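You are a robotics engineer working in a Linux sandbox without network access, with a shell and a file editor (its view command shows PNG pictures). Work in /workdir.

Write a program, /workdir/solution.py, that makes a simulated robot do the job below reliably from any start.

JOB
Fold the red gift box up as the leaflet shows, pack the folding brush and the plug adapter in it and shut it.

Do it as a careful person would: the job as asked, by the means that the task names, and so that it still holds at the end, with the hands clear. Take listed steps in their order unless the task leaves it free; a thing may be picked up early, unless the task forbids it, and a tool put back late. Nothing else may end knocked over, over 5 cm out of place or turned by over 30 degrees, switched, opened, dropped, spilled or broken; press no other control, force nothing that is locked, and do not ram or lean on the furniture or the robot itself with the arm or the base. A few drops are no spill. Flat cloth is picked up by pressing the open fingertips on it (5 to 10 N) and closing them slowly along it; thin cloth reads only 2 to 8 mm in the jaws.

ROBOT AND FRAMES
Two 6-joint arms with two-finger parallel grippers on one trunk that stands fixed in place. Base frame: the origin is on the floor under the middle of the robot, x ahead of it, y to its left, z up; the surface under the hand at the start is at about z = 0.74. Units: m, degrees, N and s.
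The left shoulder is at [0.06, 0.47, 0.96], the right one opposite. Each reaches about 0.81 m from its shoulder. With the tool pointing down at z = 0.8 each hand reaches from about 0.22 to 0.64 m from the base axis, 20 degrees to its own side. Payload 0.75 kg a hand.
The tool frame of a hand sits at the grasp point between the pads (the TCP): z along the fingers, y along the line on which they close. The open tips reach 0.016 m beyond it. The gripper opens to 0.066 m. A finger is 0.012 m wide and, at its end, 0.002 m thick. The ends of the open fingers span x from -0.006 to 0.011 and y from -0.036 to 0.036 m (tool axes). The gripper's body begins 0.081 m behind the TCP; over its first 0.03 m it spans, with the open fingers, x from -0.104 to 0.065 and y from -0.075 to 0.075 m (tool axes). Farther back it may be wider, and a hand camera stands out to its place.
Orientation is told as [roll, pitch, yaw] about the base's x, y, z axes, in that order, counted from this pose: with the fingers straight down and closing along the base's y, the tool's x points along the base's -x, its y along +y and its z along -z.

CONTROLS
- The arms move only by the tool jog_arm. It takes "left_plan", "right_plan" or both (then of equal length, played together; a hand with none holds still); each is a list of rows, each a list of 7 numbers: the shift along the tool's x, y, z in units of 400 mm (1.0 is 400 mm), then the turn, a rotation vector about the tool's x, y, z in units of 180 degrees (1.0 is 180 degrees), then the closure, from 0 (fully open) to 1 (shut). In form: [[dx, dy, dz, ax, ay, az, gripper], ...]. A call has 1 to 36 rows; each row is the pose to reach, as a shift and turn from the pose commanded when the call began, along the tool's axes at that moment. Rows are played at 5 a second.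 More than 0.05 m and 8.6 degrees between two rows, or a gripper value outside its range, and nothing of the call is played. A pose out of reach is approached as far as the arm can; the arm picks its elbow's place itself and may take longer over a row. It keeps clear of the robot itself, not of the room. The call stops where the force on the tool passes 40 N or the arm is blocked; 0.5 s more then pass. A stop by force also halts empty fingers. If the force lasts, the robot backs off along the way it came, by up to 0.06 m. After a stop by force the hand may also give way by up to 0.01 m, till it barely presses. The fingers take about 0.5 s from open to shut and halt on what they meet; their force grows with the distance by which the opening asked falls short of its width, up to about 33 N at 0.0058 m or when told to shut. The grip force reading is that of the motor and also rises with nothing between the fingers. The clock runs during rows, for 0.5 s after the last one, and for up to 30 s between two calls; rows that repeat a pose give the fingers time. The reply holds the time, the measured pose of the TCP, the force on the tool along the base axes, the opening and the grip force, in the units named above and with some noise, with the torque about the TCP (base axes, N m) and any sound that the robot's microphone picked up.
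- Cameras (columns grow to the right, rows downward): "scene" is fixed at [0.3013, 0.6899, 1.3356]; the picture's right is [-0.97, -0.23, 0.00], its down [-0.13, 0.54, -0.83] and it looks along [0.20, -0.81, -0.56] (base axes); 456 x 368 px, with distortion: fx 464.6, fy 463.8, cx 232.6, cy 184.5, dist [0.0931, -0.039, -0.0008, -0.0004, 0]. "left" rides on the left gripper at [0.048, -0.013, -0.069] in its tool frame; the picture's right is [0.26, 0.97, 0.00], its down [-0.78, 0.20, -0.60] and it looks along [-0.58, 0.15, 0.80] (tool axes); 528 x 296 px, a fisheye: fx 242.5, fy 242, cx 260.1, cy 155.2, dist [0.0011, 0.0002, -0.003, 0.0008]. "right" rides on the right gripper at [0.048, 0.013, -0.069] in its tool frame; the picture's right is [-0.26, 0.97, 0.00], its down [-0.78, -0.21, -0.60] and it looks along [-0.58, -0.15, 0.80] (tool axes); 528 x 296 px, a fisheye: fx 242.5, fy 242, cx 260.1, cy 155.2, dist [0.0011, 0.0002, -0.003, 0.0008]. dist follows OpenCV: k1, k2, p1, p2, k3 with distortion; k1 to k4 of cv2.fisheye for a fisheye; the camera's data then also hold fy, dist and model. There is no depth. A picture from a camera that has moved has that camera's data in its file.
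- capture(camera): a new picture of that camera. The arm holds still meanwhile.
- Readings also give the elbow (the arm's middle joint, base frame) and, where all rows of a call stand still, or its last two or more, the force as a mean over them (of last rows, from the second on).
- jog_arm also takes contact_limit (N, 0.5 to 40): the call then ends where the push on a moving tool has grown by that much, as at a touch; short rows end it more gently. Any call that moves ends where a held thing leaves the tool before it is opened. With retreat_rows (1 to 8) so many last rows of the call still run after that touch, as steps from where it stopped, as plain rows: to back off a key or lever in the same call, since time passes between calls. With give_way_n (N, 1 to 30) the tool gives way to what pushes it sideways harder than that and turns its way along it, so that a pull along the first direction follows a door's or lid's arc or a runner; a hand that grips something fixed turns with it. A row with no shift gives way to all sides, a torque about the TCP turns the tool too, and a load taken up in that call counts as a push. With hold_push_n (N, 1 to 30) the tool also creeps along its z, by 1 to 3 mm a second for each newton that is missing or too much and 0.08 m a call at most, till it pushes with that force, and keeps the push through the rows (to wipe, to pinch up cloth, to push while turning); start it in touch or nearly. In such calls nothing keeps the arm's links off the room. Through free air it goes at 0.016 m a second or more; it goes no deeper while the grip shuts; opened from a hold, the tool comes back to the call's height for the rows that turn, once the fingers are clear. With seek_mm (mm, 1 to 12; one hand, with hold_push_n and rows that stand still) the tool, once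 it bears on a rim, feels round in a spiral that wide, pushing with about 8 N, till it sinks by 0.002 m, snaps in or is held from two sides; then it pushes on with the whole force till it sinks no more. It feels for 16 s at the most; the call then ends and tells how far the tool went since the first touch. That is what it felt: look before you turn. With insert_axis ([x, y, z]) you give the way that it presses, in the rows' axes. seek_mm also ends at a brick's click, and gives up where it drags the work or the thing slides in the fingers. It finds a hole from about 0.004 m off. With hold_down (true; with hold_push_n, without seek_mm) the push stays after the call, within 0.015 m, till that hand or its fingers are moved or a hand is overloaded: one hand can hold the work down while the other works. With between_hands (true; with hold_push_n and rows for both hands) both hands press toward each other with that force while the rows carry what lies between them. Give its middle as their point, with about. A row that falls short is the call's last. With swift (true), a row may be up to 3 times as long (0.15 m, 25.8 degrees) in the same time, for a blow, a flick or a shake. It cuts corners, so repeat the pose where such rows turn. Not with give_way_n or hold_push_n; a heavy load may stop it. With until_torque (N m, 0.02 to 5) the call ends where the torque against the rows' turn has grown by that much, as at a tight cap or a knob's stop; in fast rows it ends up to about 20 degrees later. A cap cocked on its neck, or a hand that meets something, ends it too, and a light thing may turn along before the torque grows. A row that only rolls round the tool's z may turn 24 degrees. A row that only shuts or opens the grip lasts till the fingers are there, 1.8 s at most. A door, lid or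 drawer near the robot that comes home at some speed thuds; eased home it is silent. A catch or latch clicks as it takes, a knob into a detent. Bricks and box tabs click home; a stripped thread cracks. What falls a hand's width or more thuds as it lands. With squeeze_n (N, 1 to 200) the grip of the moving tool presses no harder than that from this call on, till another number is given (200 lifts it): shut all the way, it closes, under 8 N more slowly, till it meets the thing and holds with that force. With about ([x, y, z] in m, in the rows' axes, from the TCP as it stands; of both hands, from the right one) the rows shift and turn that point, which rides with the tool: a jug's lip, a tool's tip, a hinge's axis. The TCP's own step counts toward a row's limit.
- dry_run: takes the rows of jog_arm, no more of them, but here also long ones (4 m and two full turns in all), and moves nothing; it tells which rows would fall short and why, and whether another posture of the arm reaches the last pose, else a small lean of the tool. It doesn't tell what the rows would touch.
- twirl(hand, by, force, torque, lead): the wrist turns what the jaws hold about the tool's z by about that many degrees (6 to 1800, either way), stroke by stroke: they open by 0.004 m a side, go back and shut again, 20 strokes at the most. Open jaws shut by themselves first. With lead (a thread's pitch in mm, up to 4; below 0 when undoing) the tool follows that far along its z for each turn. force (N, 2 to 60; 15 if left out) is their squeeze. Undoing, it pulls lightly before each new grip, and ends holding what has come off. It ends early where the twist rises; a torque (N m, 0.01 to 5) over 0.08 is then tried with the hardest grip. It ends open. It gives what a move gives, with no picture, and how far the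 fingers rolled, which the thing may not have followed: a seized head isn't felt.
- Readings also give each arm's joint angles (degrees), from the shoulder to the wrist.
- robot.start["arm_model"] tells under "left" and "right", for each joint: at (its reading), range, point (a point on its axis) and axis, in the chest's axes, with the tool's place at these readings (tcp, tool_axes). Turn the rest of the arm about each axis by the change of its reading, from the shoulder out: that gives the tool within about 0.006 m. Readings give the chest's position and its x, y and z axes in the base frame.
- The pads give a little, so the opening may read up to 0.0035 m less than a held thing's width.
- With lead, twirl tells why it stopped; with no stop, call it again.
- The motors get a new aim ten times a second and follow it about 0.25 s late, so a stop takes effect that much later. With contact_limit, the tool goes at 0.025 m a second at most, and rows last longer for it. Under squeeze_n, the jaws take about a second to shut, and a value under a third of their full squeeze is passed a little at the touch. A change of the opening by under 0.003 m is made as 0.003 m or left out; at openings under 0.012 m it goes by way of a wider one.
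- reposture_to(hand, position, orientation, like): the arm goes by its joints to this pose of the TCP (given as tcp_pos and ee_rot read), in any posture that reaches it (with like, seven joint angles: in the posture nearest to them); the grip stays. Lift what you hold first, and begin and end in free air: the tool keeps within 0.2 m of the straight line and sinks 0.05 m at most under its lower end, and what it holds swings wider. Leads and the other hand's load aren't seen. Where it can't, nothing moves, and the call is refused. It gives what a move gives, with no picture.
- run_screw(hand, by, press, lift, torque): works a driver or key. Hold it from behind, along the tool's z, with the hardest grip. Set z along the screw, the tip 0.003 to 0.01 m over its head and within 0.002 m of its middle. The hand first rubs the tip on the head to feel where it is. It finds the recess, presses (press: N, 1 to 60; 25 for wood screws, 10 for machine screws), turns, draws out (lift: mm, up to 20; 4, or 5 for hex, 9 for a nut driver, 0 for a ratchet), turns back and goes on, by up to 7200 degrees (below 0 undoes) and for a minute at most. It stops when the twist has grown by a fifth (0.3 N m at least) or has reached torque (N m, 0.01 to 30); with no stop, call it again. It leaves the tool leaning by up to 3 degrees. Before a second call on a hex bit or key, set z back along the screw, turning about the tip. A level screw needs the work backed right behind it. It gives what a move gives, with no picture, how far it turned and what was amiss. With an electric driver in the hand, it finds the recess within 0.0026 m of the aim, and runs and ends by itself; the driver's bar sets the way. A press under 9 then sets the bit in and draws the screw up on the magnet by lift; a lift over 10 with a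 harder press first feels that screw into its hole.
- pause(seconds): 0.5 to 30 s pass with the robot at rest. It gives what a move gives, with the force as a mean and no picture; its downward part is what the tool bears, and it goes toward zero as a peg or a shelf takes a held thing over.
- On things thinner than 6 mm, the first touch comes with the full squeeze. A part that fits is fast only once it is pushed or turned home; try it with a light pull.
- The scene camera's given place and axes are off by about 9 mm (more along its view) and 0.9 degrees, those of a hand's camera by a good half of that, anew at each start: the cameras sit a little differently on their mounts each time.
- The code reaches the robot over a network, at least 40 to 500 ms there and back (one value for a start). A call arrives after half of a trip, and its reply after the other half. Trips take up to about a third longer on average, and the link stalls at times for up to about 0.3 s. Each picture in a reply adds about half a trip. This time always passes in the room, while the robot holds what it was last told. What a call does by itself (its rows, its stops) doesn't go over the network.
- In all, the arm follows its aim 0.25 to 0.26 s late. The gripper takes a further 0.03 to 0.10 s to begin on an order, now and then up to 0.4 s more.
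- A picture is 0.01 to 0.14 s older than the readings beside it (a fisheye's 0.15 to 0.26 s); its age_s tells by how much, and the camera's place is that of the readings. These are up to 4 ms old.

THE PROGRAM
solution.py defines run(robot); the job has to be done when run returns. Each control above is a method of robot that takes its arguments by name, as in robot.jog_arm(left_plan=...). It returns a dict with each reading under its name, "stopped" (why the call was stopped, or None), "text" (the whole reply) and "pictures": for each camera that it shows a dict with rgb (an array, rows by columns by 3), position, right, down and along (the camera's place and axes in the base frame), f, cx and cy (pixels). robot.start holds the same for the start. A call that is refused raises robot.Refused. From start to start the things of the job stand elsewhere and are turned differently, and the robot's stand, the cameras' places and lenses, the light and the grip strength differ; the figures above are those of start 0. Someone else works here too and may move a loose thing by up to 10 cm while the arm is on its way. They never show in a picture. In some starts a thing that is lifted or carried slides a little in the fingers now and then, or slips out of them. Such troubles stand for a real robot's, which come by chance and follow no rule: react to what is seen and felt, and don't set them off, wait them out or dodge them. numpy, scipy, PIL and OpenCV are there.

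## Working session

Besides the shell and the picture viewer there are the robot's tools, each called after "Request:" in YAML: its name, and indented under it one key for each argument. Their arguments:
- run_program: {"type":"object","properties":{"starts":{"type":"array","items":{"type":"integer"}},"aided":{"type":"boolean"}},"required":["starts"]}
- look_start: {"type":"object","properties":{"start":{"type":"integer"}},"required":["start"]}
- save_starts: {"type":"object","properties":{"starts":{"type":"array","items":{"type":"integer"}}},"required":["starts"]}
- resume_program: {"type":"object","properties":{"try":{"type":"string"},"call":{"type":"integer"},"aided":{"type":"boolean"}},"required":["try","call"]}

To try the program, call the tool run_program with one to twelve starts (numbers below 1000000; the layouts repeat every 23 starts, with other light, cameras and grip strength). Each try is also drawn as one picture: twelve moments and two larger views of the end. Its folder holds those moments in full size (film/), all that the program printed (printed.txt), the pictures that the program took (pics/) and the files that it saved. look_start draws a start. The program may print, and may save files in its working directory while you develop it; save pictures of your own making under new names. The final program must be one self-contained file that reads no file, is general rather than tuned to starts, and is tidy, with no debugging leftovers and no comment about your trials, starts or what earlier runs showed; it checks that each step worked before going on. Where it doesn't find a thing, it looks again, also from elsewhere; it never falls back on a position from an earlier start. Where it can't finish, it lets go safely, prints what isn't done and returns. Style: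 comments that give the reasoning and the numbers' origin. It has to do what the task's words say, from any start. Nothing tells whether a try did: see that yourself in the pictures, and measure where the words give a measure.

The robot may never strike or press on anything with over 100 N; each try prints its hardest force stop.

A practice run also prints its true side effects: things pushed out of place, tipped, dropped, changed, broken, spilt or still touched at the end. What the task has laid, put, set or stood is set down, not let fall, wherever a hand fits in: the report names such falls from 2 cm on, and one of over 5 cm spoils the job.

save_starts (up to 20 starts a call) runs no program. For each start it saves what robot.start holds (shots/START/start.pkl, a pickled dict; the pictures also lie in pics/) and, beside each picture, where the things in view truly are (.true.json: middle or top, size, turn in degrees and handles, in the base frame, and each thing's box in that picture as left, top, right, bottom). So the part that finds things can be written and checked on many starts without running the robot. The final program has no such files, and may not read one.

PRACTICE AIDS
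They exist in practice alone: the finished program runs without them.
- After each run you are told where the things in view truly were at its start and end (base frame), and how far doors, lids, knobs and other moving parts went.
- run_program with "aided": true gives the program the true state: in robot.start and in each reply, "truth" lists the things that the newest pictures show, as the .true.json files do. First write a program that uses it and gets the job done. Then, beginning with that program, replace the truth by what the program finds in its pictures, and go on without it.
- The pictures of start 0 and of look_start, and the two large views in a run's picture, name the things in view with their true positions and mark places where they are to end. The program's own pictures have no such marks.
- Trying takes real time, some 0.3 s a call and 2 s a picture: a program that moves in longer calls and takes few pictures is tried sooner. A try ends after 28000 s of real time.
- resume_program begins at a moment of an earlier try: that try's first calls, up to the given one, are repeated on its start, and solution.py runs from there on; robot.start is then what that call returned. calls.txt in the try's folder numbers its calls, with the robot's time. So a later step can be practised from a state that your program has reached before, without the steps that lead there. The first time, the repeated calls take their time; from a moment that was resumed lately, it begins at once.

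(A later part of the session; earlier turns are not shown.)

```bash
cd /workdir && cat src/pack.py
```

```text
# ----------------------------------------------------------------- packing

# The items lie side by side, clear of where the wings and the flap come down. The fingers
# widen upward: at the back they pass between the ears, and at the front they have to lean
# off the wall, so the adapter is set down on one edge.
SLOTS = {BRUSH.name: [move(0, 38, CARD)],
         ADAPTER.name: [move(x, -17, CARD + 2) @ turn(0, -8) for x in (-30, 30)]}
FLOOR = mm(-82, -49), mm(82, 68)   # corners of the floor's part that the wings and the flap leave free


def grasp(lean, roll, spin, skew=0):
    """The hand across an item, in its frame, with the lowest fingertip corner 4 mm over the table."""
    up = 4 + 6 * np.abs(np.sin(np.radians(lean))) + 28 * np.abs(np.sin(np.radians(roll)))
    return (turn(2, skew) @ move(-5 * np.tan(np.radians(lean)), 0, up) @ turn(1, lean) @ turn(0, roll)
            @ turn(2, spin) @ DOWN @ FINGERTIP)


def off_table(G):
    return G[apply(G, np.vstack(BLOCK_POINTS))[..., 2].min(1) > 0.008]


def grasp_table(*ranges):
    """Grasps from the most upright and square on."""
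    lean, roll, spin, skew = np.array(list(product(*ranges))).T
    order = np.argsort(np.abs(lean) + 2 * np.abs(roll) + 2 * np.abs(skew), kind="stable")
    return off_table(grasp(lean, roll, spin, skew)[order])


# The first fit between the box's walls; the others reach farther and do for sliding an item nearer.
NEAT_GRASPS = grasp_table(range(-30, 31, 5), (-6, 0, 6), (0, 180), (0,))
FAR_GRASPS = grasp_table(range(-50, 51, 5), (-12, -6, 0, 6, 12), (0, 180), range(-30, 31, 10))


def down_onto(T):
    return np.stack([move(0, 0, 45) @ T, T], -3)


def reachable(arm, T, grasps, things, spare, most):
    """The numbers of the first few grasps that the arm can make on an item at T."""
    # At full stretch the joints change fast, and the last look may yet move the aim outward by 5 mm.
    farther = turn(2, arm.heading(T[:3, 3]))[:3, 0] * 0.005
    joints, stretched = (arm.ik(down_onto(S @ grasps)) for S in (T, pose(p=farther) @ T))
    return list(islice((k for k in np.flatnonzero((arm.slack(joints) > spare) & (arm.slack(stretched) > 3))
                        if arm.clearance(joints[k], 66, things).min() > 3), most))


def near(T, distance):
    return np.linalg.norm(CELLS - T[:3, 3], axis=-1) < distance


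def lies_well(bench, name):
    """Whether an item is in the box and in nothing's way: the brush has to leave the adapter its room."""
    if name not in bench.boxed:
        return False
    points = item_points(KINDS[name][0], bench.boxed[name])[:, :2]
    leaves_room = ADAPTER.name in bench.boxed or points[:, 1].min() > 0.008
    return np.all((points > FLOOR[0]) & (points < FLOOR[1])) and leaves_room


def packed(bench, name):
    """One that has fallen into the box is taken up and set down anew, unless that fails time and again."""
    return lies_well(bench, name) and (name in bench.laid or bench.failures > 3)


def unbox(bench, item):
    """From now on the box stays where it is, and an item in it is treated like one on the table."""
    if item.name in bench.boxed:
        bench.items[item.name] = bench.box.pose @ bench.boxed.pop(item.name)


def locate(bench, item):
    """Find an item, from close by where it last was and then all over the table. Gives it as it lies."""
    unbox(bench, item)
    last, found, views = bench.items.get(item.name), None, []
    if last is not None:
        for arm in sorted(bench.arms, key=lambda arm: np.linalg.norm(last[:3, 3] - arm.shoulder)):
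            bench.aim_camera(arm, last[:3, 3], distance=250, slope=22)
            views.append(bench.view(arm))
            if found := bench.note_item(item, views, near(last, 0.15)):
                break
    for x in (580, 430, 290, 650):
        found = found or bench.note_item(item, bench.sweep(x))
    if not found:
        raise Trouble(f"the {item.name} was not found")
    T = inv(bench.box.pose) @ bench.items[item.name]
    if np.all(np.abs(T[:2, 3]) < mm(88, 62)):
        bench.boxed[item.name] = move(0, 0, CARD) @ T
        del bench.items[item.name]
    return found


def close_in(bench, arm, item, G, gap):
    """Bring the hand down to an item, after a last look from just above it. Gives the item's pose."""
    T = bench.items[item.name]
    bench.clear_for(arm, down_onto(T @ G), gap)
    bench.reach(arm, down_onto(T @ G)[0], 66)
    arm.busy = True
    seen, score = find_item(item, [bench.view(arm)], near(T, 0.13))
    seen = min(seen, seen @ turn(2, 180), key=lambda S: apart(S, T)[1])
    seen[2, 3] = T[2, 3]
    # From so close an item may be hard to make out; if search after search finds it there, that counts for more.
    if apart(seen, T)[0] < 0.014 and apart(seen, T)[1] < 15:
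        T = seen if score > item.least else T
    elif score > item.least or bench.failures < 3:
        raise Trouble(f"the {item.name} is not where it was")
    bench.go(arm, *down_onto(T @ G), gap=gap, hold=1)
    return T


def take(bench, arm, item, G, gap, askew):
    """Grip an item. `askew` is by how much (mm) it may be wider in the fingers than it is."""
    bench.items[item.name] = close_in(bench, arm, item, G, gap)
    if not -5 < bench.grip(arm, arm.goal, 25) - item.size[1] < askew:
        raise Trouble(f"the {item.name} was not gripped by its sides")
    arm.load = inv(G) @ move(0, 0, item.size[2] / 2), np.array([item.reach, item.size[1] / 2, item.size[2] / 2])
    bench.laid.discard(item.name)
    return bench.items.pop(item.name)


def carry(bench, arm, item, G, origin, goal, move_there, play):
    """Bring the held item to `goal` and open by `play`; if the way fails with it still in the hand, put it back."""
    try:
        move_there()
    except Trouble:
        goal = arm.now @ inv(G)
        goal[2, 3] = TABLE
        if arm.gap > item.size[1] - 6:
            goal = origin
            bench.reach(arm, down_onto(goal @ G)[0])
            bench.go(arm, goal @ G, hold=1)
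        else:
            bench.fallen.add(item.name)
        raise
    finally:
        bench.items[item.name], arm.load = goal, None
    bench.release(arm, min(arm.gap + play, 66))


def with_box(bench, things):
    return np.vstack([things, apply(bench.box.pose, bench.box.points())])


def low_distance(points):
    """The distance map of what is low enough to be in a sliding thing's way."""
    return distance_map(points[points[:, 2] < TABLE + 0.07])


def plan_slide(bench, item, things, wanted, grasps=FAR_GRASPS, turns=range(-80, 81, 20)):
    """An arm, its grasp and the item's path over the table to the nearest place that is wanted; or None."""
    T, distance = bench.items[item.name], low_distance(things)

    def margin(T):
        points = item_points(item, T)
        return min(distance[cells_of(points)].min(), 1000 * (points[..., 1].min() - bench.edge) - 20)

    offers = [(arm, grasps[k]) for arm in bench.arms for k in reachable(arm, T, grasps, things, 3, 12)]
    moves = sorted(product(range(30, 200, 20), range(0, 360, 20), turns), key=lambda m: m[0] + abs(m[2]))
    for far, heading, turned in moves * bool(offers):
        goal = pose(p=turn(2, heading)[:3, 0] * far / 1000) @ T @ turn(2, turned)
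        path = polyline([T, goal], 0.012, 4)
        if margin(goal) > 20 and margin(path) > min(margin(T), 10) - 2 and wanted(goal):
            for arm, G in offers:
                q = arm.ik(np.array([*path, move(0, 0, 45) @ goal]) @ G)
                if arm.slack(q) > 3 and arm.clearance(q, 66, things).min() > 3:
                    return arm, G, path


def slide(bench, item, arm, G, path):
    """Move an item along the table between the fingers."""
    bench.clear_for(arm, path @ G, 66)
    carry(bench, arm, item, G, take(bench, arm, item, G, 66, 22), path[-1],
          lambda: bench.go(arm, *move(0, 0, 3) @ path[1:] @ G, path[-1] @ G, hold=1), 30)
    bench.leave(arm, down_onto(path[-1] @ G)[0])


def drag(bench, item, arm, G, path):
    """Draw an item along the table with the fingertips on its top."""
    close_in(bench, arm, item, G, 16)
    bench.go(arm, arm.goal, push=7, hold=1)
    bench.items[item.name] = path[-1]
    bench.go(arm, *path[1:] @ G, push=2 * unit((path[-1] - path[0])[:3, 3]) - 7 * Z, hold=1)
    bench.leave(arm, down_onto(path[-1] @ G)[0])


def make_room(bench, options):
    """Slide an item out of the way that keeps the box from a good place. Tells whether that could be done."""
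    lying = bench.lying()
    for group in [[item] for item in lying[::-1]] + [lying] * (len(lying) > 1):
        places = bench.better_place(options, bench.scenery(*group))
        if not places:
            continue
        way = bench.plan(places[-1], options, bench.scenery(*group)).way
        swept = np.vstack([*apply(polyline([bench.box.pose, *places], 0.012, 3), bench.box.points()),
                           *apply(places[-1] @ way.poses, hand_points(way.gap))])
        distance = low_distance(swept)
        for item in group:
            def room(T):
                return distance[cells_of(item_points(item, T))].min()

            if room(bench.items[item.name]) < 20:
                item = locate(bench, item)
                if plan := plan_slide(bench, item, with_box(bench, bench.scenery(item)), lambda T: room(T) > 30):
                    slide(bench, item, *plan)
                    return True
    return False


def fits_in(bench, item):
    """A test of whether the hand's poses in the box's frame are clear of its walls and, nearly, of the other item."""
    card = raised(bench.box)
    others = np.vstack([card] + [item_points(other, bench.boxed[other.name]) for other in ITEMS
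                                 if other.name in bench.boxed and other.name != item.name])
    return lambda poses, gap: hand_distance(poses, gap, card).min() > 3 and hand_distance(poses, gap, others).min() > -3


def fitting_grasps(bench, item):
    """The grasps with which the item fits into a slot, each with its ways down there."""
    fits, fitting = fits_in(bench, item), []
    for G in NEAT_GRASPS:
        # The way down is nearer to the box's middle than the slot is.
        ways = [move(0, -200 * slot[1, 3] * np.array([1, 1, 0]), [80, 30, 0]) @ slot @ turn(2, flip) @ G
                for slot, flip in product(SLOTS[item.name], (0, 180))]
        fitting.append((G, [poses for poses in ways if fits(poses, item.size[1] + 6)]))
    return [(G, ways) for G, ways in fitting if ways]


def presses_on(item, tilts, places=(0,)):
    """The nearly shut fingertips on the item's top, at places along it that are shares of its length."""
    return off_table(np.array([pressing((place * item.size[0], 0, item.size[2]), heading, tilt, spin, 16)
                               for place, tilt, heading, spin in product(places, tilts, range(0, 360, 15), (0, 180))]))


def clear_box_of(bench, item, arm, G, path):
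    """Move the box out of the way of an item's slide."""
    q, card = arm.ik(down_onto(path[::2] @ G).reshape(-1, 4, 4)), bench.box.points()[::2]
    distance = distance_map(item_points(item, path).reshape(-1, 3))

    def suits(_, frame):
        points = apply(frame, card)
        return distance[cells_of(points)].min() > 30 and arm.clearance(q, 66, points).min() > 10

    bench.station([Way(None, np.array([move(0, 0, 80) @ turn(2, spin) @ DOWN]), 66, suits=suits) for spin in (0, 180)])


def fetch(bench, item, fitting):
    """Slide an item to where one of the fitting grasps can be made; if it is too far to be gripped, drag it nearer."""
    neat, around = np.reshape([G for G, _ in fitting[:22]], (-1, 4, 4)), bench.scenery(item)
    presses = presses_on(item, (20, 30, 40, 50, 60), (0, -0.3, 0.3))
    for means, later, spare, how in ((slide, neat, 14, ()), (drag, FAR_GRASPS, 12, (presses, [0]))):
        for things in (with_box(bench, around), around):
            def wanted(T):
                return any(reachable(arm, T, later, things, spare, 1) for arm in bench.arms)

            if plan := plan_slide(bench, item, things, wanted, *how):
                if things is around:
                    clear_box_of(bench, item, *plan)
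                return means(bench, item, *plan)
    raise Trouble(f"the {item.name} lies where no hand can move it")


def packing_ways(bench, item, fitting):
    """Ways to lower the item into one of its slots, with grasps that an arm can make where it lies."""
    T, card, ways = bench.items[item.name], raised(bench.box), []
    grasps = np.reshape([G for G, _ in fitting], (-1, 4, 4))
    for arm in bench.arms:
        offers = []
        for k in reachable(arm, T, grasps, bench.scenery(item), ENOUGH, 14):
            def suits(by, frame, arm=arm, q=arm.ik(down_onto(T @ grasps[k]))):
                return by is arm and arm.clearance(q, 66, apply(frame, card)).min() > 3

            offers += [Way((grasps[k], poses), poses, item.size[1] + 6, suits=suits) for poses in fitting[k][1]]
        ways += offers[:20]
    return ways


def repacking_ways(bench, item, fitting):
    """The same for an item that has fallen into the box and lies badly there."""
    T, fits, gap = bench.boxed[item.name], fits_in(bench, item), item.size[1] + 10
    return [Way((G, poses), np.array([*down_onto(T @ G), *poses]), gap)
            for G, ways in fitting if fits(down_onto(T @ G), np.array([66, gap])) for poses in ways][:40]


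def centre(bench, item):
    """Draw an item in the box off the walls, so that the fingers fit round it."""
    T, fits = bench.boxed[item.name], fits_in(bench, item)
    goal = T.copy()
    goal[:2, 3] = mm(0, -12 * (len(bench.boxed) > 1)) - T[:2, 0] * (item.reach - item.size[0] / 2) / 2000
    path = polyline([T, goal], 0.008, 4)
    ways = [Way(G, np.array([*down_onto(T @ G), *down_onto(goal @ G)[::-1]]), 16) for G in presses_on(item, (5, 15))]
    arm, G, _ = bench.station([way for way in ways if fits(way.poses, np.array([66, 16, 16, 16]))])
    unbox(bench, item)
    drag(bench, item, arm, G, bench.box.pose @ path)
    bench.look()


def pack_item(bench, names):
    for _ in range(4):
        item = locate(bench, KINDS[names[0]][0])
        if packed(bench, item.name):
            return
        fitting, boxed = fitting_grasps(bench, item), item.name in bench.boxed
        if ways := (repacking_ways if boxed else packing_ways)(bench, item, fitting):
            break
        if boxed:
            centre(bench, item)
        else:
            fetch(bench, item, fitting)
    else:
        raise Trouble(f"the {item.name} could not be brought within reach")
    arm, (G, poses), _ = bench.station(ways)
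    unbox(bench, item)
    poses, origin = bench.box.pose @ poses, take(bench, arm, item, G, item.size[1] + 10 if boxed else 66, 5)

    def move_there():
        bench.go(arm, move(0, 0, 20) @ arm.goal)
        bench.reach(arm, poses[0])
        if arm.gap < item.size[1] - 6:
            raise Trouble(f"the {item.name} slipped out")
        bench.go(arm, *poses[1:], hold=1)
        if arm.now[2, 3] - arm.goal[2, 3] > 0.011:
            raise Trouble(f"the {item.name} did not get down to the floor")

    carry(bench, arm, item, G, origin, poses[-1] @ inv(G), move_there, 6)
    bench.laid.add(item.name)
    bench.leave(arm, move(0, 0, 80) @ arm.goal)
    # Setting one down may have shifted the other.
    for other in ITEMS:
        if other.name == item.name or other.name in bench.boxed:
            locate(bench, other)
```

Request:
run_program:
  starts: [117,118,119,120,121,122]

```text
start 117: the program ran to its end; ended at 1607 s after 800 calls; force stops 0; side effects: none; picture: runs/113_start117/film.png
truly, at the start (base frame, m): red gift box middle [0.346, -0.166, 0.741], turned -4.0 degrees; folding brush middle [0.568, -0.027, 0.75], turned -128.0 degrees; red gift box inside top [0.346, -0.165, 0.743], turned -4.0 degrees; plug adapter middle [0.557, -0.259, 0.751], turned 29.0 degrees; lamp lens middle [0.437, 0.635, 0.753], turned -90.0 degrees; medium roller middle [0.509, 0.634, 0.771], turned -90.0 degrees; heat dial middle [0.437, 0.696, 0.748], turned -50.0 degrees; small roller middle [0.509, 0.696, 0.771], turned -90.0 degrees; air baffle middle [0.47, 0.535, 0.752], turned -90.0 degrees; small roller middle [0.437, 0.759, 0.771], turned -90.0 degrees; medium roller middle [0.509, 0.759, 0.771], turned -90.0 degrees; large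 roller middle [0.581, 0.634, 0.771], turned -90.0 degrees; center button middle [0.45, 0.455, 0.749], turned -90.0 degrees; large roller middle [0.581, 0.696, 0.771], turned -90.0 degrees; red gift box inner wall middle [0.336, -0.325, 0.741], turned to -0.0 degrees (shut 90.0, open 0.0); red gift box wall top middle [0.338, -0.293, 0.741], turned to -0.0 degrees (shut 90.0, open 0.0)
truly, at the end (base frame, m): red gift box right back ear middle [0.339, 0.103, 0.77], turned to 89.5 degrees (shut 90.0, open 0.0); red gift box left lid wing middle [0.379, -0.053, 0.777], turned to 88.2 degrees (shut 90.0, open 0.0); red gift box right lid wing middle [0.401, 0.121, 0.777], turned to 88.2 degrees (shut 90.0, open 0.0); red gift box left back ear middle [0.323, -0.02, 0.77], turned to 89.5 degrees (shut 90.0, open 0.0); red gift box left side middle [0.382, -0.057, 0.77], turned to 89.7 degrees (shut 90.0, open 0.0); red gift box lid middle [0.387, 0.034, 0.798], turned to 92.9 degrees (shut 90.0, open 0.0); red gift box right side middle [0.406, 0.124, 0.77], turned to 89.8 degrees (shut 90.0, open 0.0); red gift box back wall middle [0.327, 0.042, 0.77], turned to 87.8 degrees (shut 90.0, open 0.0); red gift box wall top middle [0.457, 0.025, 0.799], turned to 80.9 degrees (shut 90.0, open 0.0); short finger middle [0.465, 0.195, 0.76], turned -90.0 degrees; red gift box inner wall middle [0.453, 0.026, 0.771], turned to 98.3 degrees (shut 90.0, open 0.0); long finger middle [0.465, 0.245, 0.766], turned -90.0 degrees; red gift box front wall middle [0.46, 0.025, 0.77], turned to 89.6 degrees (shut 90.0, open 0.0); long finger middle [0.515, 0.195, 0.766], turned -90.0 degrees; short finger middle [0.515, 0.245, 0.76], turned -90.0 degrees; long finger middle [0.565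, 0.195, 0.766], turned -90.0 degrees
truly, parts that move: red gift box inner wall turns from 90 (shut) to 0 (open) degrees: -0 at the start, -0 to 113.2 on the way, 98.3 at the end; red gift box wall top turns from 90 (shut) to 0 (open) degrees: -0 at the start, -0 to 98.4 on the way, 80.9 at the end; red gift box front wall turns from 90 (shut) to 0 (open) degrees: -0 at the start, -0 to 90.6 on the way, 89.6 at the end; red gift box left front ear turns from 90 (shut) to 0 (open) degrees: -0 at the start, -28 to 148.8 on the way, 89.6 at the end; red gift box left side turns from 90 (shut) to 0 (open) degrees: -0 at the start, -0 to 148.6 on the way, 89.7 at the end; red gift box left back ear turns from 90 (shut) to 0 (open) degrees: 0 at the start, -28.3 to 148.4 on the way, 89.5 at the end; red gift box left lid wing turns from 90 (shut) to 0 (open) degrees: 0 at the start, 0 to 124.9 on the way, 88.2 at the end; red gift box lid turns from 90 (shut) to 0 (open) degrees: -0 at the start, -1.7 to 92.9 on the way, 92.9 at the end
The box is folded, packed and shut.

start 118: the program ran to its end; ended at 1384 s after 781 calls; force stops 0; side effects: none; picture: runs/113_start118/film.png
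truly, at the start (base frame, m): red gift box middle [0.337, -0.035, 0.741], turned -11.0 degrees; folding brush middle [0.621, 0.117, 0.75], turned 104.0 degrees; red gift box inside top [0.337, -0.033, 0.743], turned -11.0 degrees; plug adapter middle [0.577, -0.158, 0.751], turned 73.0 degrees; small roller middle [0.487, 0.809, 0.771], turned -90.0 degrees; heat dial middle [0.487, 0.747, 0.748], turned -50.0 degrees; lamp lens middle [0.487, 0.685, 0.753], turned -90.0 degrees; small roller middle [0.559, 0.747, 0.771], turned -90.0 degrees; medium roller middle [0.559, 0.809, 0.771], turned -90.0 degrees; medium roller middle [0.559, 0.685, 0.771], turned -90.0 degrees; pin tub middle [0.477, 0.893, 0.757], turned -90.0 degrees; large roller middle [0.631, 0.747, 0.771], turned -90.0 degrees; small roller middle [0.631, 0.809, 0.771], turned -90.0 degrees; large roller middle [0.631, 0.685, 0.771], turned -90.0 degrees; air baffle middle [0.52, 0.585, 0.752], turned -90.0 degrees; red gift box inner wall middle [0.306, -0.191, 0.741], turned to -0.0 degrees (shut 90.0, open 0.0)
truly, at the end (base frame, m): red gift box right back ear middle [0.349, 0.121, 0.77], turned to 89.5 degrees (shut 90.0, open 0.0); red gift box left lid wing middle [0.374, -0.038, 0.776], turned to 88.2 degrees (shut 90.0, open 0.0); red gift box left side middle [0.378, -0.043, 0.77], turned to 89.9 degrees (shut 90.0, open 0.0); red gift box left back ear middle [0.322, -0.001, 0.77], turned to 89.5 degrees (shut 90.0, open 0.0); red gift box right lid wing middle [0.412, 0.133, 0.776], turned to 88.2 degrees (shut 90.0, open 0.0); red gift box lid middle [0.39, 0.048, 0.797], turned to 93.4 degrees (shut 90.0, open 0.0); red gift box back wall middle [0.331, 0.061, 0.77], turned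 to 87.8 degrees (shut 90.0, open 0.0); red gift box right side middle [0.417, 0.136, 0.77], turned to 89.5 degrees (shut 90.0, open 0.0); red gift box wall top middle [0.459, 0.033, 0.799], turned to 82.2 degrees (shut 90.0, open 0.0); red gift box inner wall middle [0.456, 0.034, 0.771], turned to 97.0 degrees (shut 90.0, open 0.0); red gift box front wall middle [0.463, 0.032, 0.77], turned to 89.6 degrees (shut 90.0, open 0.0); short finger middle [0.515, 0.245, 0.76], turned -90.0 degrees; long finger middle [0.515, 0.295, 0.766], turned -90.0 degrees; long finger middle [0.565, 0.245, 0.766], turned -90.0 degrees; short finger middle [0.565, 0.295, 0.76], turned -90.0 degrees; long finger middle [0.615, 0.245, 0.766], turned -90.0 degrees
truly, parts that move: red gift box inner wall turns from 90 (shut) to 0 (open) degrees: -0 at the start, -0 to 109.5 on the way, 97 at the end; red gift box front wall turns from 90 (shut) to 0 (open) degrees: -0 at the start, -0.5 to 90.7 on the way, 89.6 at the end; red gift box wall top turns from 90 (shut) to 0 (open) degrees: -0 at the start, -0.2 to 98.4 on the way, 82.2 at the end; red gift box left front ear turns from 90 (shut) to 0 (open) degrees: -0 at the start, -36.7 to 150.4 on the way, 89.6 at the end; red gift box left side turns from 90 (shut) to 0 (open) degrees: -0 at the start, -0 to 150.9 on the way, 89.9 at the end; red gift box right front ear turns from 90 (shut) to 0 (open) degrees: -0 at the start, -19.6 to 151.4 on the way, 89.6 at the end; red gift box left lid wing turns from 90 (shut) to 0 (open) degrees: 0 at the start, 0 to 126.1 on the way, 88.2 at the end; red gift box left back ear turns from 90 (shut) to 0 (open) degrees: 0 at the start, -37 to 149.5 on the way, 89.5 at the end
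The box is folded, packed and shut.

start 119: the program ran to its end; ended at 1691 s after 932 calls; force stops 0; side effects: none; picture: runs/113_start119/film.png
truly, at the start (base frame, m): red gift box middle [0.329, -0.018, 0.741], turned 37.0 degrees; folding brush middle [0.501, 0.196, 0.75], turned -130.0 degrees; red gift box inside top [0.328, -0.016, 0.743], turned 37.0 degrees; plug adapter middle [0.566, -0.065, 0.751], turned 23.0 degrees; red gift box right back ear middle [0.368, 0.129, 0.741], turned to 0.0 degrees (shut 90.0, open 0.0); red gift box right lid wing middle [0.301, 0.198, 0.741], turned to 0.0 degrees (shut 90.0, open 0.0); red gift box back wall middle [0.271, 0.058, 0.741], turned to -0.0 degrees (shut 90.0, open 0.0); red gift box left front ear middle [0.289, -0.164, 0.741], turned to -0.0 degrees (shut 90.0, open 0.0); red gift box front wall middle [0.386, -0.094, 0.741], turned to -0.0 degrees (shut 90.0, open 0.0); red gift box lid middle [0.217, 0.13, 0.741], turned to -0.0 degrees (shut 90.0, open 0.0); red gift box wall top middle [0.406, -0.119, 0.741], turned to -0.0 degrees (shut 90.0, open 0.0); red gift box inner wall middle [0.425, -0.144, 0.741], turned to -0.0 degrees (shut 90.0, open 0.0); red gift box right side middle [0.424, 0.055, 0.741], turned to -0.0 degrees (shut 90.0, open 0.0); red gift box left side middle [0.233, -0.09, 0.741], turned to 0.0 degrees (shut 90.0, open 0.0); red gift box lid flap middle [0.165, 0.198, 0.741], turned to -0.0 degrees (shut 90.0, open 0.0); red gift box right front ear middle [0.48, -0.019, 0.741], turned to -0.0 degrees (shut 90.0, open 0.0)
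truly, at the end (base frame, m): red gift box right back ear middle [0.33, 0.146, 0.77], turned to 89.7 degrees (shut 90.0, open 0.0); red gift box right lid wing middle [0.391, 0.166, 0.777], turned to 88.1 degrees (shut 90.0, open 0.0); red gift box left lid wing middle [0.377, -0.009, 0.777], turned to 88.1 degrees (shut 90.0, open 0.0); red gift box lid middle [0.381, 0.079, 0.798], turned to 92.6 degrees (shut 90.0, open 0.0); red gift box left back ear middle [0.32, 0.021, 0.77], turned to 89.7 degrees (shut 90.0, open 0.0); red gift box right side middle [0.396, 0.17, 0.77], turned to 89.3 degrees (shut 90.0, open 0.0); red gift box left side middle [0.381, -0.013, 0.77], turned to 89.3 degrees (shut 90.0, open 0.0); red gift box back wall middle [0.321, 0.084, 0.77], turned to 87.8 degrees (shut 90.0, open 0.0); red gift box wall top middle [0.452, 0.073, 0.799], turned to 80.8 degrees (shut 90.0, open 0.0); red gift box inner wall middle [0.448, 0.074, 0.771], turned to 98.4 degrees (shut 90.0, open 0.0); red gift box front wall middle [0.455, 0.073, 0.77], turned to 89.6 degrees (shut 90.0, open 0.0); short finger middle [0.515, 0.295, 0.76], turned -90.0 degrees; long finger middle [0.515, 0.345, 0.766], turned -90.0 degrees; long finger middle [0.565, 0.295, 0.766], turned -90.0 degrees; short finger middle [0.565, 0.345, 0.76], turned -90.0 degrees; long finger middle [0.615, 0.295, 0.766], turned -90.0 degrees
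truly, parts that move: red gift box right back ear turns from 90 (shut) to 0 (open) degrees: 0 at the start, -36.3 to 150.6 on the way, 89.7 at the end; red gift box right lid wing turns from 90 (shut) to 0 (open) degrees: 0 at the start, 0 to 124.3 on the way, 88.1 at the end; red gift box back wall turns from 90 (shut) to 0 (open) degrees: -0 at the start, -1.2 to 90.4 on the way, 87.8 at the end; red gift box left front ear turns from 90 (shut) to 0 (open) degrees: -0 at the start, -29.3 to 149.4 on the way, 89.6 at the end; red gift box front wall turns from 90 (shut) to 0 (open) degrees: -0 at the start, -0 to 90.5 on the way, 89.6 at the end; red gift box lid turns from 90 (shut) to 0 (open) degrees: -0 at the start, -0.6 to 92.6 on the way, 92.6 at the end; red gift box wall top turns from 90 (shut) to 0 (open) degrees: -0 at the start, -0.2 to 98.3 on the way, 80.8 at the end; red gift box inner wall turns from 90 (shut) to 0 (open) degrees: -0 at the start, -0 to 109.3 on the way, 98.4 at the end
Starting the step over: the inner wall did not come to the front wall.
The box is folded, packed and shut.

start 120: the program ran to its end; ended at 1658 s after 841 calls; force stops 0; side effects: none; picture: runs/113_start120/film.png
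truly, at the start (base frame, m): red gift box middle [0.402, 0.045, 0.741], turned 35.0 degrees; folding brush middle [0.682, 0.152, 0.75], turned -130.0 degrees; red gift box inside top [0.401, 0.046, 0.743], turned 35.0 degrees; plug adapter middle [0.596, -0.168, 0.751], turned -72.0 degrees; red gift box back wall middle [0.347, 0.123, 0.741], turned to -0.0 degrees (shut 90.0, open 0.0); red gift box lid middle [0.294, 0.196, 0.741], turned to -0.0 degrees (shut 90.0, open 0.0); red gift box left back ear middle [0.25, 0.051, 0.741], turned to 0.0 degrees (shut 90.0, open 0.0); red gift box left lid wing middle [0.205, 0.136, 0.741], turned to 0.0 degrees (shut 90.0, open 0.0); red gift box right back ear middle [0.446, 0.19, 0.741], turned to 0.0 degrees (shut 90.0, open 0.0); red gift box right lid wing middle [0.381, 0.261, 0.741], turned to 0.0 degrees (shut 90.0, open 0.0); red gift box lid flap middle [0.245, 0.266, 0.741], turned to -0.0 degrees (shut 90.0, open 0.0); red gift box left side middle [0.304, -0.025, 0.741], turned to -0.0 degrees (shut 90.0, open 0.0); red gift box right side middle [0.5, 0.114, 0.741], turned to -0.0 degrees (shut 90.0, open 0.0); red gift box left front ear middle [0.357, -0.1, 0.741], turned to -0.0 degrees (shut 90.0, open 0.0); short finger middle [0.515, 0.245, 0.76], turned -90.0 degrees; red gift box front wall middle [0.457, -0.033, 0.741], turned to -0.0 degrees (shut 90.0, open 0.0)
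truly, at the end (base frame, m): red gift box right back ear middle [0.342, 0.119, 0.77], turned to 89.5 degrees (shut 90.0, open 0.0); red gift box left lid wing middle [0.381, -0.038, 0.776], turned to 88.2 degrees (shut 90.0, open 0.0); red gift box left back ear middle [0.326, -0.005, 0.77], turned to 89.5 degrees (shut 90.0, open 0.0); red gift box left side middle [0.385, -0.042, 0.77], turned to 89.5 degrees (shut 90.0, open 0.0); red gift box right lid wing middle [0.404, 0.136, 0.776], turned to 88.2 degrees (shut 90.0, open 0.0); red gift box lid middle [0.39, 0.05, 0.797], turned to 93.6 degrees (shut 90.0, open 0.0); red gift box right side middle [0.409, 0.14, 0.77], turned to 89.6 degrees (shut 90.0, open 0.0); red gift box back wall middle [0.33, 0.058, 0.77], turned to 87.9 degrees (shut 90.0, open 0.0); red gift box wall top middle [0.46, 0.04, 0.799], turned to 81.8 degrees (shut 90.0, open 0.0); red gift box inner wall middle [0.456, 0.041, 0.771], turned to 97.4 degrees (shut 90.0, open 0.0); red gift box front wall middle [0.463, 0.04, 0.77], turned to 89.6 degrees (shut 90.0, open 0.0); short finger middle [0.515, 0.245, 0.76], turned -90.0 degrees; long finger middle [0.515, 0.295, 0.766], turned -90.0 degrees; long finger middle [0.565, 0.245, 0.766], turned -90.0 degrees; short finger middle [0.565, 0.295, 0.76], turned -90.0 degrees; long finger middle [0.615, 0.245, 0.766], turned -90.0 degrees
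truly, parts that move: red gift box back wall turns from 90 (shut) to 0 (open) degrees: -0 at the start, -1.1 to 90.4 on the way, 87.9 at the end; red gift box lid turns from 90 (shut) to 0 (open) degrees: -0 at the start, -2.1 to 93.6 on the way, 93.6 at the end; red gift box left back ear turns from 90 (shut) to 0 (open) degrees: 0 at the start, -31.9 to 147.6 on the way, 89.5 at the end; red gift box left lid wing turns from 90 (shut) to 0 (open) degrees: 0 at the start, 0 to 124.7 on the way, 88.2 at the end; red gift box right back ear turns from 90 (shut) to 0 (open) degrees: 0 at the start, -39.2 to 147.9 on the way, 89.5 at the end; red gift box right lid wing turns from 90 (shut) to 0 (open) degrees: 0 at the start, 0 to 124.6 on the way, 88.2 at the end; red gift box lid flap turns from 90 (shut) to 0 (open) degrees: -0 at the start, -4.9 to 105.9 on the way, 86.2 at the end; red gift box left side turns from 90 (shut) to 0 (open) degrees: -0 at the start, -0 to 149.6 on the way, 89.5 at the end
Starting the step over: the folding brush was not gripped by its sides.
The box is folded, packed and shut.

start 121: the program ran to its end; ended at 1371 s after 798 calls; force stops 0; side effects: none; picture: runs/113_start121/film.png
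truly, at the start (base frame, m): red gift box middle [0.349, -0.023, 0.741], turned -34.0 degrees; folding brush middle [0.651, 0.102, 0.75], turned 150.0 degrees; red gift box inside top [0.35, -0.021, 0.743], turned -34.0 degrees; plug adapter middle [0.617, -0.127, 0.751], turned -10.0 degrees; red gift box left lid wing middle [0.366, 0.194, 0.741], turned to 0.0 degrees (shut 90.0, open 0.0); red gift box lid middle [0.453, 0.131, 0.741], turned to -0.0 degrees (shut 90.0, open 0.0); red gift box lid flap middle [0.501, 0.201, 0.741], turned to -0.0 degrees (shut 90.0, open 0.0); short finger middle [0.515, 0.295, 0.76], turned -90.0 degrees; red gift box left back ear middle [0.302, 0.122, 0.741], turned to 0.0 degrees (shut 90.0, open 0.0); red gift box back wall middle [0.403, 0.056, 0.741], turned to -0.0 degrees (shut 90.0, open 0.0); long finger middle [0.515, 0.345, 0.766], turned -90.0 degrees; long finger middle [0.565, 0.295, 0.766], turned -90.0 degrees; red gift box wall top middle [0.277, -0.128, 0.741], turned to -0.0 degrees (shut 90.0, open 0.0); red gift box inner wall middle [0.26, -0.154, 0.741], turned to -0.0 degrees (shut 90.0, open 0.0); red gift box front wall middle [0.295, -0.101, 0.741], turned to -0.0 degrees (shut 90.0, open 0.0); red gift box right lid wing middle [0.544, 0.072, 0.741], turned to 0.0 degrees (shut 90.0, open 0.0)
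truly, at the end (base frame, m): red gift box right back ear middle [0.334, 0.116, 0.77], turned to 89.5 degrees (shut 90.0, open 0.0); red gift box left lid wing middle [0.374, -0.04, 0.777], turned to 88.2 degrees (shut 90.0, open 0.0); red gift box right lid wing middle [0.396, 0.134, 0.777], turned to 88.2 degrees (shut 90.0, open 0.0); red gift box left back ear middle [0.319, -0.008, 0.77], turned to 89.5 degrees (shut 90.0, open 0.0); red gift box left side middle [0.378, -0.045, 0.77], turned to 89.6 degrees (shut 90.0, open 0.0); red gift box lid middle [0.382, 0.047, 0.798], turned to 92.6 degrees (shut 90.0, open 0.0); red gift box right side middle [0.4, 0.137, 0.77], turned to 89.9 degrees (shut 90.0, open 0.0); red gift box back wall middle [0.322, 0.054, 0.77], turned to 87.8 degrees (shut 90.0, open 0.0); red gift box wall top middle [0.452, 0.039, 0.799], turned to 81.2 degrees (shut 90.0, open 0.0); red gift box inner wall middle [0.448, 0.039, 0.771], turned to 98.0 degrees (shut 90.0, open 0.0); red gift box front wall middle [0.455, 0.038, 0.77], turned to 89.6 degrees (shut 90.0, open 0.0); short finger middle [0.515, 0.295, 0.76], turned -90.0 degrees; long finger middle [0.515, 0.345, 0.766], turned -90.0 degrees; long finger middle [0.565, 0.295, 0.766], turned -90.0 degrees; short finger middle [0.565, 0.345, 0.76], turned -90.0 degrees; long finger middle [0.615, 0.295, 0.766], turned -90.0 degrees
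truly, parts that move: red gift box left lid wing turns from 90 (shut) to 0 (open) degrees: 0 at the start, 0 to 124.3 on the way, 88.2 at the end; red gift box lid turns from 90 (shut) to 0 (open) degrees: -0 at the start, -1.9 to 92.6 on the way, 92.6 at the end; red gift box lid flap turns from 90 (shut) to 0 (open) degrees: -0 at the start, -4.8 to 103.8 on the way, 87.2 at the end; red gift box left back ear turns from 90 (shut) to 0 (open) degrees: 0 at the start, -33.5 to 149.6 on the way, 89.5 at the end; red gift box back wall turns from 90 (shut) to 0 (open) degrees: -0 at the start, -1.5 to 90.4 on the way, 87.8 at the end; red gift box wall top turns from 90 (shut) to 0 (open) degrees: -0 at the start, -0.1 to 98.4 on the way, 81.2 at the end; red gift box inner wall turns from 90 (shut) to 0 (open) degrees: -0 at the start, -0 to 109.3 on the way, 98 at the end; red gift box front wall turns from 90 (shut) to 0 (open) degrees: -0 at the start, -1 to 90.5 on the way, 89.6 at the end
Starting the step over: the folding brush is not where it was.
Starting the step over: the folding brush is not where it was.
The box is folded, packed and shut.

start 122: the program ran to its end; ended at 1516 s after 783 calls; force stops 0; side effects: none; picture: runs/113_start122/film.png
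truly, at the start (base frame, m): red gift box middle [0.305, -0.032, 0.741], turned -29.0 degrees; folding brush middle [0.476, -0.124, 0.75], turned 62.0 degrees; red gift box inside top [0.306, -0.031, 0.743], turned -29.0 degrees; plug adapter middle [0.576, -0.071, 0.751], turned 127.0 degrees; red gift box left back ear middle [0.245, 0.107, 0.742], turned to 0.0 degrees (shut 90.0, open 0.0); red gift box right front ear middle [0.366, -0.171, 0.741], turned to -0.0 degrees (shut 90.0, open 0.0); red gift box back wall middle [0.351, 0.051, 0.741], turned to -0.0 degrees (shut 90.0, open 0.0); red gift box left lid wing middle [0.301, 0.185, 0.742], turned to 0.0 degrees (shut 90.0, open 0.0); red gift box left side middle [0.2, 0.026, 0.741], turned to -0.0 degrees (shut 90.0, open 0.0); red gift box wall top middle [0.244, -0.144, 0.741], turned to 0.0 degrees (shut 90.0, open 0.0); red gift box inner wall middle [0.229, -0.171, 0.741], turned to 0.0 degrees (shut 90.0, open 0.0); red gift box front wall middle [0.259, -0.116, 0.741], turned to -0.0 degrees (shut 90.0, open 0.0); red gift box lid middle [0.395, 0.13, 0.742], turned to 0.0 degrees (shut 90.0, open 0.0); red gift box right side middle [0.41, -0.09, 0.741], turned to -0.0 degrees (shut 90.0, open 0.0); red gift box left front ear middle [0.155, -0.055, 0.741], turned to -0.0 degrees (shut 90.0, open 0.0); red gift box lid flap middle [0.436, 0.205, 0.741], turned to -0.0 degrees (shut 90.0, open 0.0)
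truly, at the end (base frame, m): red gift box right back ear middle [0.356, 0.128, 0.77], turned to 89.5 degrees (shut 90.0, open 0.0); red gift box left lid wing middle [0.393, -0.029, 0.777], turned to 88.2 degrees (shut 90.0, open 0.0); red gift box left back ear middle [0.338, 0.005, 0.77], turned to 89.5 degrees (shut 90.0, open 0.0); red gift box left side middle [0.396, -0.033, 0.77], turned to 89.9 degrees (shut 90.0, open 0.0); red gift box right lid wing middle [0.418, 0.145, 0.777], turned to 88.2 degrees (shut 90.0, open 0.0); red gift box lid middle [0.403, 0.058, 0.798], turned to 92.9 degrees (shut 90.0, open 0.0); red gift box back wall middle [0.343, 0.067, 0.77], turned to 87.8 degrees (shut 90.0, open 0.0); red gift box right side middle [0.423, 0.148, 0.77], turned to 89.6 degrees (shut 90.0, open 0.0); red gift box wall top middle [0.473, 0.048, 0.799], turned to 81.7 degrees (shut 90.0, open 0.0); short finger middle [0.465, 0.245, 0.76], turned -90.0 degrees; red gift box inner wall middle [0.469, 0.048, 0.771], turned to 97.5 degrees (shut 90.0, open 0.0); red gift box front wall middle [0.476, 0.047, 0.77], turned to 89.6 degrees (shut 90.0, open 0.0); long finger middle [0.465, 0.295, 0.766], turned -90.0 degrees; long finger middle [0.515, 0.245, 0.766], turned -90.0 degrees; short finger middle [0.515, 0.295, 0.76], turned -90.0 degrees; long finger middle [0.565, 0.245, 0.766], turned -90.0 degrees
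truly, parts that move: red gift box left back ear turns from 90 (shut) to 0 (open) degrees: 0 at the start, -30.7 to 150.4 on the way, 89.5 at the end; red gift box right front ear turns from 90 (shut) to 0 (open) degrees: -0 at the start, -33.8 to 149.8 on the way, 89.6 at the end; red gift box back wall turns from 90 (shut) to 0 (open) degrees: -0 at the start, -2.6 to 90.4 on the way, 87.8 at the end; red gift box left lid wing turns from 90 (shut) to 0 (open) degrees: 0 at the start, 0 to 131.6 on the way, 88.2 at the end; red gift box left side turns from 90 (shut) to 0 (open) degrees: -0 at the start, -0 to 149.2 on the way, 89.9 at the end; red gift box wall top turns from 90 (shut) to 0 (open) degrees: 0 at the start, 0 to 98.5 on the way, 81.7 at the end; red gift box inner wall turns from 90 (shut) to 0 (open) degrees: 0 at the start, 0 to 108.4 on the way, 97.5 at the end; red gift box front wall turns from 90 (shut) to 0 (open) degrees: -0 at the start, -0 to 90.5 on the way, 89.6 at the end
The box is folded, packed and shut.
```

```bash
cd /workdir && python mont.py 113
```

```text
(no output)
```

View /workdir/mont.png

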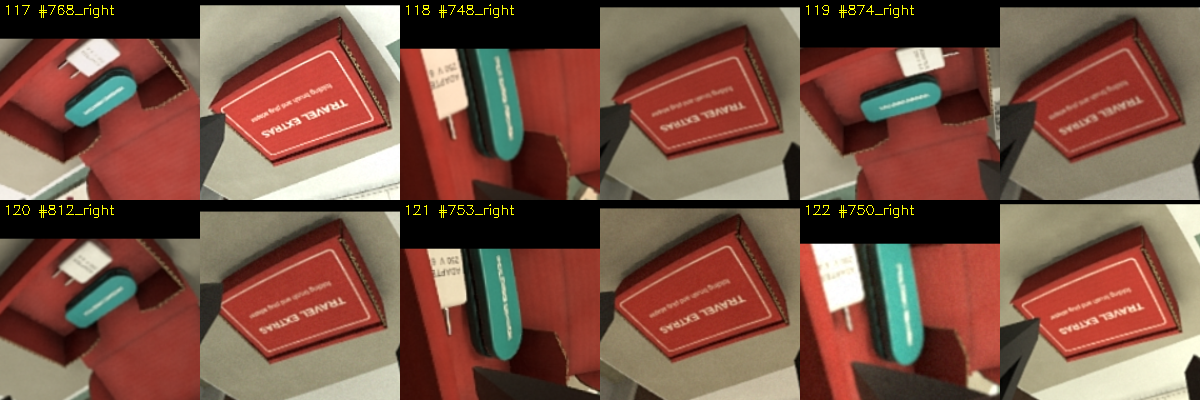

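```bash
cd /workdir && cat seq.py; for s in 119 120 121; do echo == $s; cat runs/113_start$s/printed.txt; done; ls runs/113_start121/pics | grep png | awk -F_ '$1>620' | tr '\n' ' '; echo; ls runs/113_start120/pics | grep png | awk -F_ '$1>620' | tr '\n' ' '; sed -n 1,5p runs/113_start121/calls.txt | cut -c1-200
```

```text
import sys,glob,numpy as np,cv2,os
d,a,b=sys.argv[1],int(sys.argv[2]),int(sys.argv[3])
P=sorted([p for p in glob.glob('runs/'+d+'/pics/*.png') if a<=int(os.path.basename(p).split('_')[0])<=b],key=lambda p:int(os.path.basename(p).split('_')[0]))
T=[]
for p in P[:24]:
    im=cv2.resize(cv2.imread(p),(320,180)); cv2.putText(im,os.path.basename(p)[:-4],(3,14),0,.45,(0,255,255),1); T.append(im)
while len(T)%4: T.append(T[0]*0)
cv2.imwrite('seq.png',np.vstack([np.hstack(T[i:i+4]) for i in range(0,len(T),4)])); print(len(P))
== 119
Starting the step over: the inner wall did not come to the front wall.
The box is folded, packed and shut.
== 120
Starting the step over: the folding brush was not gripped by its sides.
The box is folded, packed and shut.
== 121
Starting the step over: the folding brush is not where it was.
Starting the step over: the folding brush is not where it was.
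The box is folded, packed and shut.
623_left.png 638_left.png 639_right.png 642_left.png 671_left.png 672_right.png 675_left.png 678_left.png 684_left.png 685_right.png 688_left.png 691_left.png 696_left.png 697_right.png 700_left.png 703_left.png 716_left.png 719_left.png 720_right.png 723_right.png 727_right.png 740_left.png 743_right.png 748_left.png 749_right.png 753_right.png 774_left.png 775_right.png 778_right.png 787_left.png 788_right.png 791_left.png 799_left.png 800_right.png 805_left.png 823_right.png 846_left.png 847_right.png 851_left.png 857_left.png 858_right.png 
633_left.png 634_right.png 638_right.png 649_left.png 650_right.png 655_left.png 671_left.png 672_right.png 675_left.png 688_left.png 689_right.png 692_left.png 719_left.png 720_right.png 723_left.png 726_left.png 735_left.png 739_left.png 747_left.png 748_right.png 751_left.png 754_left.png 764_left.png 768_left.png 781_left.png 784_left.png 785_right.png 788_right.png 791_right.png 803_left.png 806_right.png 811_left.png 812_right.png 815_right.png 835_left.png 836_right.png 840_left.png 848_left.png 849_right.png 853_left.png 872_right.png 894_left.png 895_right.png 898_left.png 905_left.png 906_right.png 1 0.8 s reposture_to
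2 1.6 s reposture_to
3 1.6 s capture
4 7.0 s jog_arm
5 7.8 s reposture_to
```

```bash
cd /workdir && cat src/items.py src/main.py
```

```text
# ---------------------------------------------------------- seeing the items
# An item's frame stands on the table under the middle of its body, x along it. It is found by
# its colour and by probes: pairs of places on either side of an edge, of which the inner one
# must be lighter or greener (sign 1), darker (-1) or just different (0).

GLARE = np.log(255)               # brightness of an overexposed patch, which hides edges
CONTRAST = 0.15                   # a step that counts as a clear edge
Item = namedtuple("Item", "name size reach quarters channel coloured probes least")


def tealness(view):
    return np.maximum(greenness(view) - 0.2, 0)


def paleness(view):
    """The weakest colour's share of the strongest: over 0.75 on white in any cast, under 0.5 on card and brush."""
    return (view.rgb.min(2) + 10) / (view.rgb.max(2) + 10)


def face_probes(middle, u, v, sign, share=0.8):
    """Probes (place, way out, face's normal, sign) round a face with half sides u and v."""
    normal = unit(np.cross(u, v))
    return [(middle + k * a + t * b, k * unit(a), normal, sign)
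            for a, b in ((u, v), (v, u)) for k in (1, -1)
            for t in np.linspace(-share, share, 2 + int(np.linalg.norm(b) / 8))]


def probe_table(*groups):
    """The probes' columns, and which of them belong to each group."""
    numbers = np.repeat(range(len(groups)), [len(group) for group in groups])
    return [np.array(column, float) for column in zip(*sum(groups, []))] + [np.eye(len(groups))[numbers]]


def adapter(size, prongs, printed):
    """Its top is lighter than all around it. Its prongs and two lines of print tell which way it lies."""
    u, v, w = np.diag(size) / 2
    faces = (u, v), (v, -u), (-u, -v), (-v, u)
    groups = [face_probes(2 * w, u, v, 1),
              [probe for out, along in faces for probe in face_probes(out + w, along, w, 0, 0.6)],
              [(w + x * X + k * (prongs + 2 * j * Y), k * j * Y, Z, 0)
               for x, k, j in product((29, 33, 37), (-1, 1), (-1, 1))],
              [(2 * w + (7 * k, y, 0), 1.5 * k * X, Z, -2) for y in range(-12, 13, 3) for k in (-1, 1)]]
    return Item("plug adapter", size, 41, range(4), brightness, lambda view: paleness(view) > 0.6,
                probe_table(*groups[:3 + printed]), 0.52)


# Sizes in mm from the pictures; `reach` is along x, prongs included; `quarters` are the turns to
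# tell apart; `least` is a score between what the item gets and what other things do.
ADAPTER = adapter((45.5, 37.5, 22), 9 * Y, True)
BRUSH = Item("folding brush", (96, 41, 20), 48, range(1), tealness, lambda view: tealness(view) > 0.1,
             probe_table(face_probes(20 * Z, 47.5 * X, 19.5 * Y, 1, 0.6)), 0.38)
ITEMS = BRUSH, ADAPTER
# How each lies at first, and how else after a fall: upside down, which hardly changes the brush, or on a side.
KINDS = {BRUSH.name: [BRUSH],
         ADAPTER.name: [ADAPTER, adapter((45.5, 37.5, 22), 9 * Y, False), adapter((45.5, 22, 37.5), 9 * Z, False)]}


def item_points(item, T):
    """Points on the item's top."""
    back, half = -item.size[0] / 2, item.size[1] / 2
    corners = np.array([(back, -half), (item.reach, -half), (item.reach, half), (back, half)])
    return apply(T, face(corners) + (item.size[2] - CARD / 2) / 1000 * Z)


def nearness(view, points):
    """A picture counts by how large things appear in it."""
    return (0.3 / np.linalg.norm(points - view.camera[:3, 3], axis=-1)) ** 2


def item_scores(item, views, images, T, width):
    """How well the item fits at each pose (0 to 1), with probes that reach `width` mm to either side."""
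    place, way, normal, sign, groups = item.probes
    inner, outer = (apply(T, (place + k * width * way) / 1000) for k in (-1, 1))
    total, weights = 0, 0
    for view, image in zip(views, images):
        inside, outside = view.at(image, inner), view.at(image, outer)
        step = np.tanh(np.where(sign, sign * (inside - outside), np.abs(inside - outside)) / CONTRAST)
        facing = np.maximum(unit(apply(inv(T), view.camera[:3, 3])) @ normal.T, 0)
        weight = np.isfinite(step) * facing * nearness(view, T[:, None, :3, 3])
        weight[np.minimum(inside, outside) > GLARE] *= 0.3
        total, weights = total + np.nan_to_num(weight * step), weights + weight
    # Every group of probes has to fit, so they are joined by their geometric mean.
    return np.exp(np.log(np.maximum(total @ groups / ((weights + 0.05) @ groups), 0.02)).mean(1))


def likely_poses(item, views, images, allowed):
    """The allowed places where, seen from above, there is most of a step on all sides of the item's top."""
    rows, columns = np.nonzero(allowed)
    tops = np.float32([view.at(image, CELLS + item.size[2] / 1000 * Z) for view, image in zip(views, images)])
    near = np.float32([nearness(view, CELLS[rows, columns]) for view in views])
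    slopes = np.stack(np.gradient(tops, axis=(1, 2)), -1)
    best, yaws = np.zeros(CELLS.shape[:2], np.float32), np.zeros(CELLS.shape[:2])
    for yaw in range(0, 180, 15):
        R, sides = turn(2, yaw)[:2, :2], []
        for axis in (0, 1):
            steps = np.tanh(2 * slopes @ np.float32(R[:, axis]) / CONTRAST)
            for k in (1, -1):
                places = [k * R[:, axis] * item.size[axis] + t * R[:, 1 - axis] * item.size[1 - axis]
                          for t in (-0.6, 0, 0.6)]
                side = np.mean([np.roll(steps, -np.round(p / 2000 / CELL).astype(int), (1, 2))[:, rows, columns]
                                for p in places], 0)
                sides.append(-k * np.nansum(near * side, 0) / (np.sum(near * np.isfinite(side), 0) + 0.3))
        score = np.mean(sides, 0) + np.min(sides, 0)
        better = score > best[rows, columns]
        best[rows[better], columns[better]], yaws[rows[better], columns[better]] = score[better], yaw
    peaks = np.nonzero((best == cv2.dilate(best, np.ones((9, 9)))) & (best > 0))
    return (pose(p=CELLS[peaks]) @ turn(2, yaws[peaks]))[np.argsort(-best[peaks])[:5]]


def find_item(item, views, allowed):
    """The item's best pose on the allowed cells, and its score."""
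    images, colours = ([np.float32(measure(view)) for view in views] for measure in (item.channel, item.coloured))
    x, y, yaw = np.array(list(product(range(-2, 3), repeat=3))).T
    found = [(0, np.eye(4))]
    for T, quarter in product(likely_poses(item, views, images, allowed), item.quarters):
        T = T @ turn(2, 90 * quarter)
        for shift, angle, width in ((3, 10, 3), (1.5, 4, 2.5), (0.7, 1.5, 2)):
            tried = T @ move(shift * x, shift * y, 0) @ turn(2, angle * yaw)
            scores = item_scores(item, views, images, tried, width)
            T = tried[scores.argmax()]
        top = apply(T, np.c_[x * item.size[0] / 6, y * item.size[1] / 6, 0 * x + item.size[2]][None, ::5] / 1000)
        shares = np.array([view.at(colour, top) for view, colour in zip(views, colours)])
        found.append((scores.max() * min(1.5 * np.nansum(shares) / (np.isfinite(shares).sum() + 1), 1), T))
    score, T = max(found, key=lambda pair: pair[0])
    return T, score


# ----------------------------------------------------------------- the job

def stages(bench):
    """The leaflet's steps: what is to be done, by which step, to what, and how it shows to be done."""
    def past(angle):
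        return lambda name: bench.box[name] > angle

    return [("raise the sides", raise_panel, SIDES, past(55)),
            ("set the sides upright", overbend_side, SIDES, past(78)),
            ("fold the ears in", fold_ear, EARS, past(65)),
            ("crease the front wall", crease_front, ["front"], past(15)),
            ("raise it and roll the inner wall over", roll_inner_wall, ["front"], past(84)),
            ("press its tabs home", press_tabs, ["tabs"], lambda _: bench.clicks >= TABS),
            ("raise the lid's wings", raise_panel, WINGS, past(50)),
            ("raise the flap and the back wall", raise_back, ["back"], past(25)),
            ("pack the brush and the adapter", pack_item, list(KINDS), lambda name: packed(bench, name)),
            ("crease the lid", crease_lid, ["lid"], past(12)),
            ("tuck the wings and the flap in", tuck_lid, ["flap", "lid", *WINGS], past(80)),
            ("press the lid flush", press_lid, ["lid"], lambda _: bench.box["back"] + bench.box["lid"] > 178.5)]


def run(robot):
    bench = Worker(robot)
    todo = stages(bench)
    try:
        bench.survey(bench.calibrate())
        while todo:
            bench.persist(*todo[0][1:])
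            todo.pop(0)
        print("The box is folded, packed and shut.")
    except Exception as trouble:  # whatever has gone wrong, the hands must let go
        bench.back_off()
        print(f"Giving up: {trouble}. Not done: {'; '.join(stage[0] for stage in todo)}.")
```

```bash
cd /workdir && python seq.py 113_start121 671 753 && cp seq.png seq_a.png && python seq.py 113_start120 719 812 && cp seq.png seq_b.png
```

```text
22
21
```

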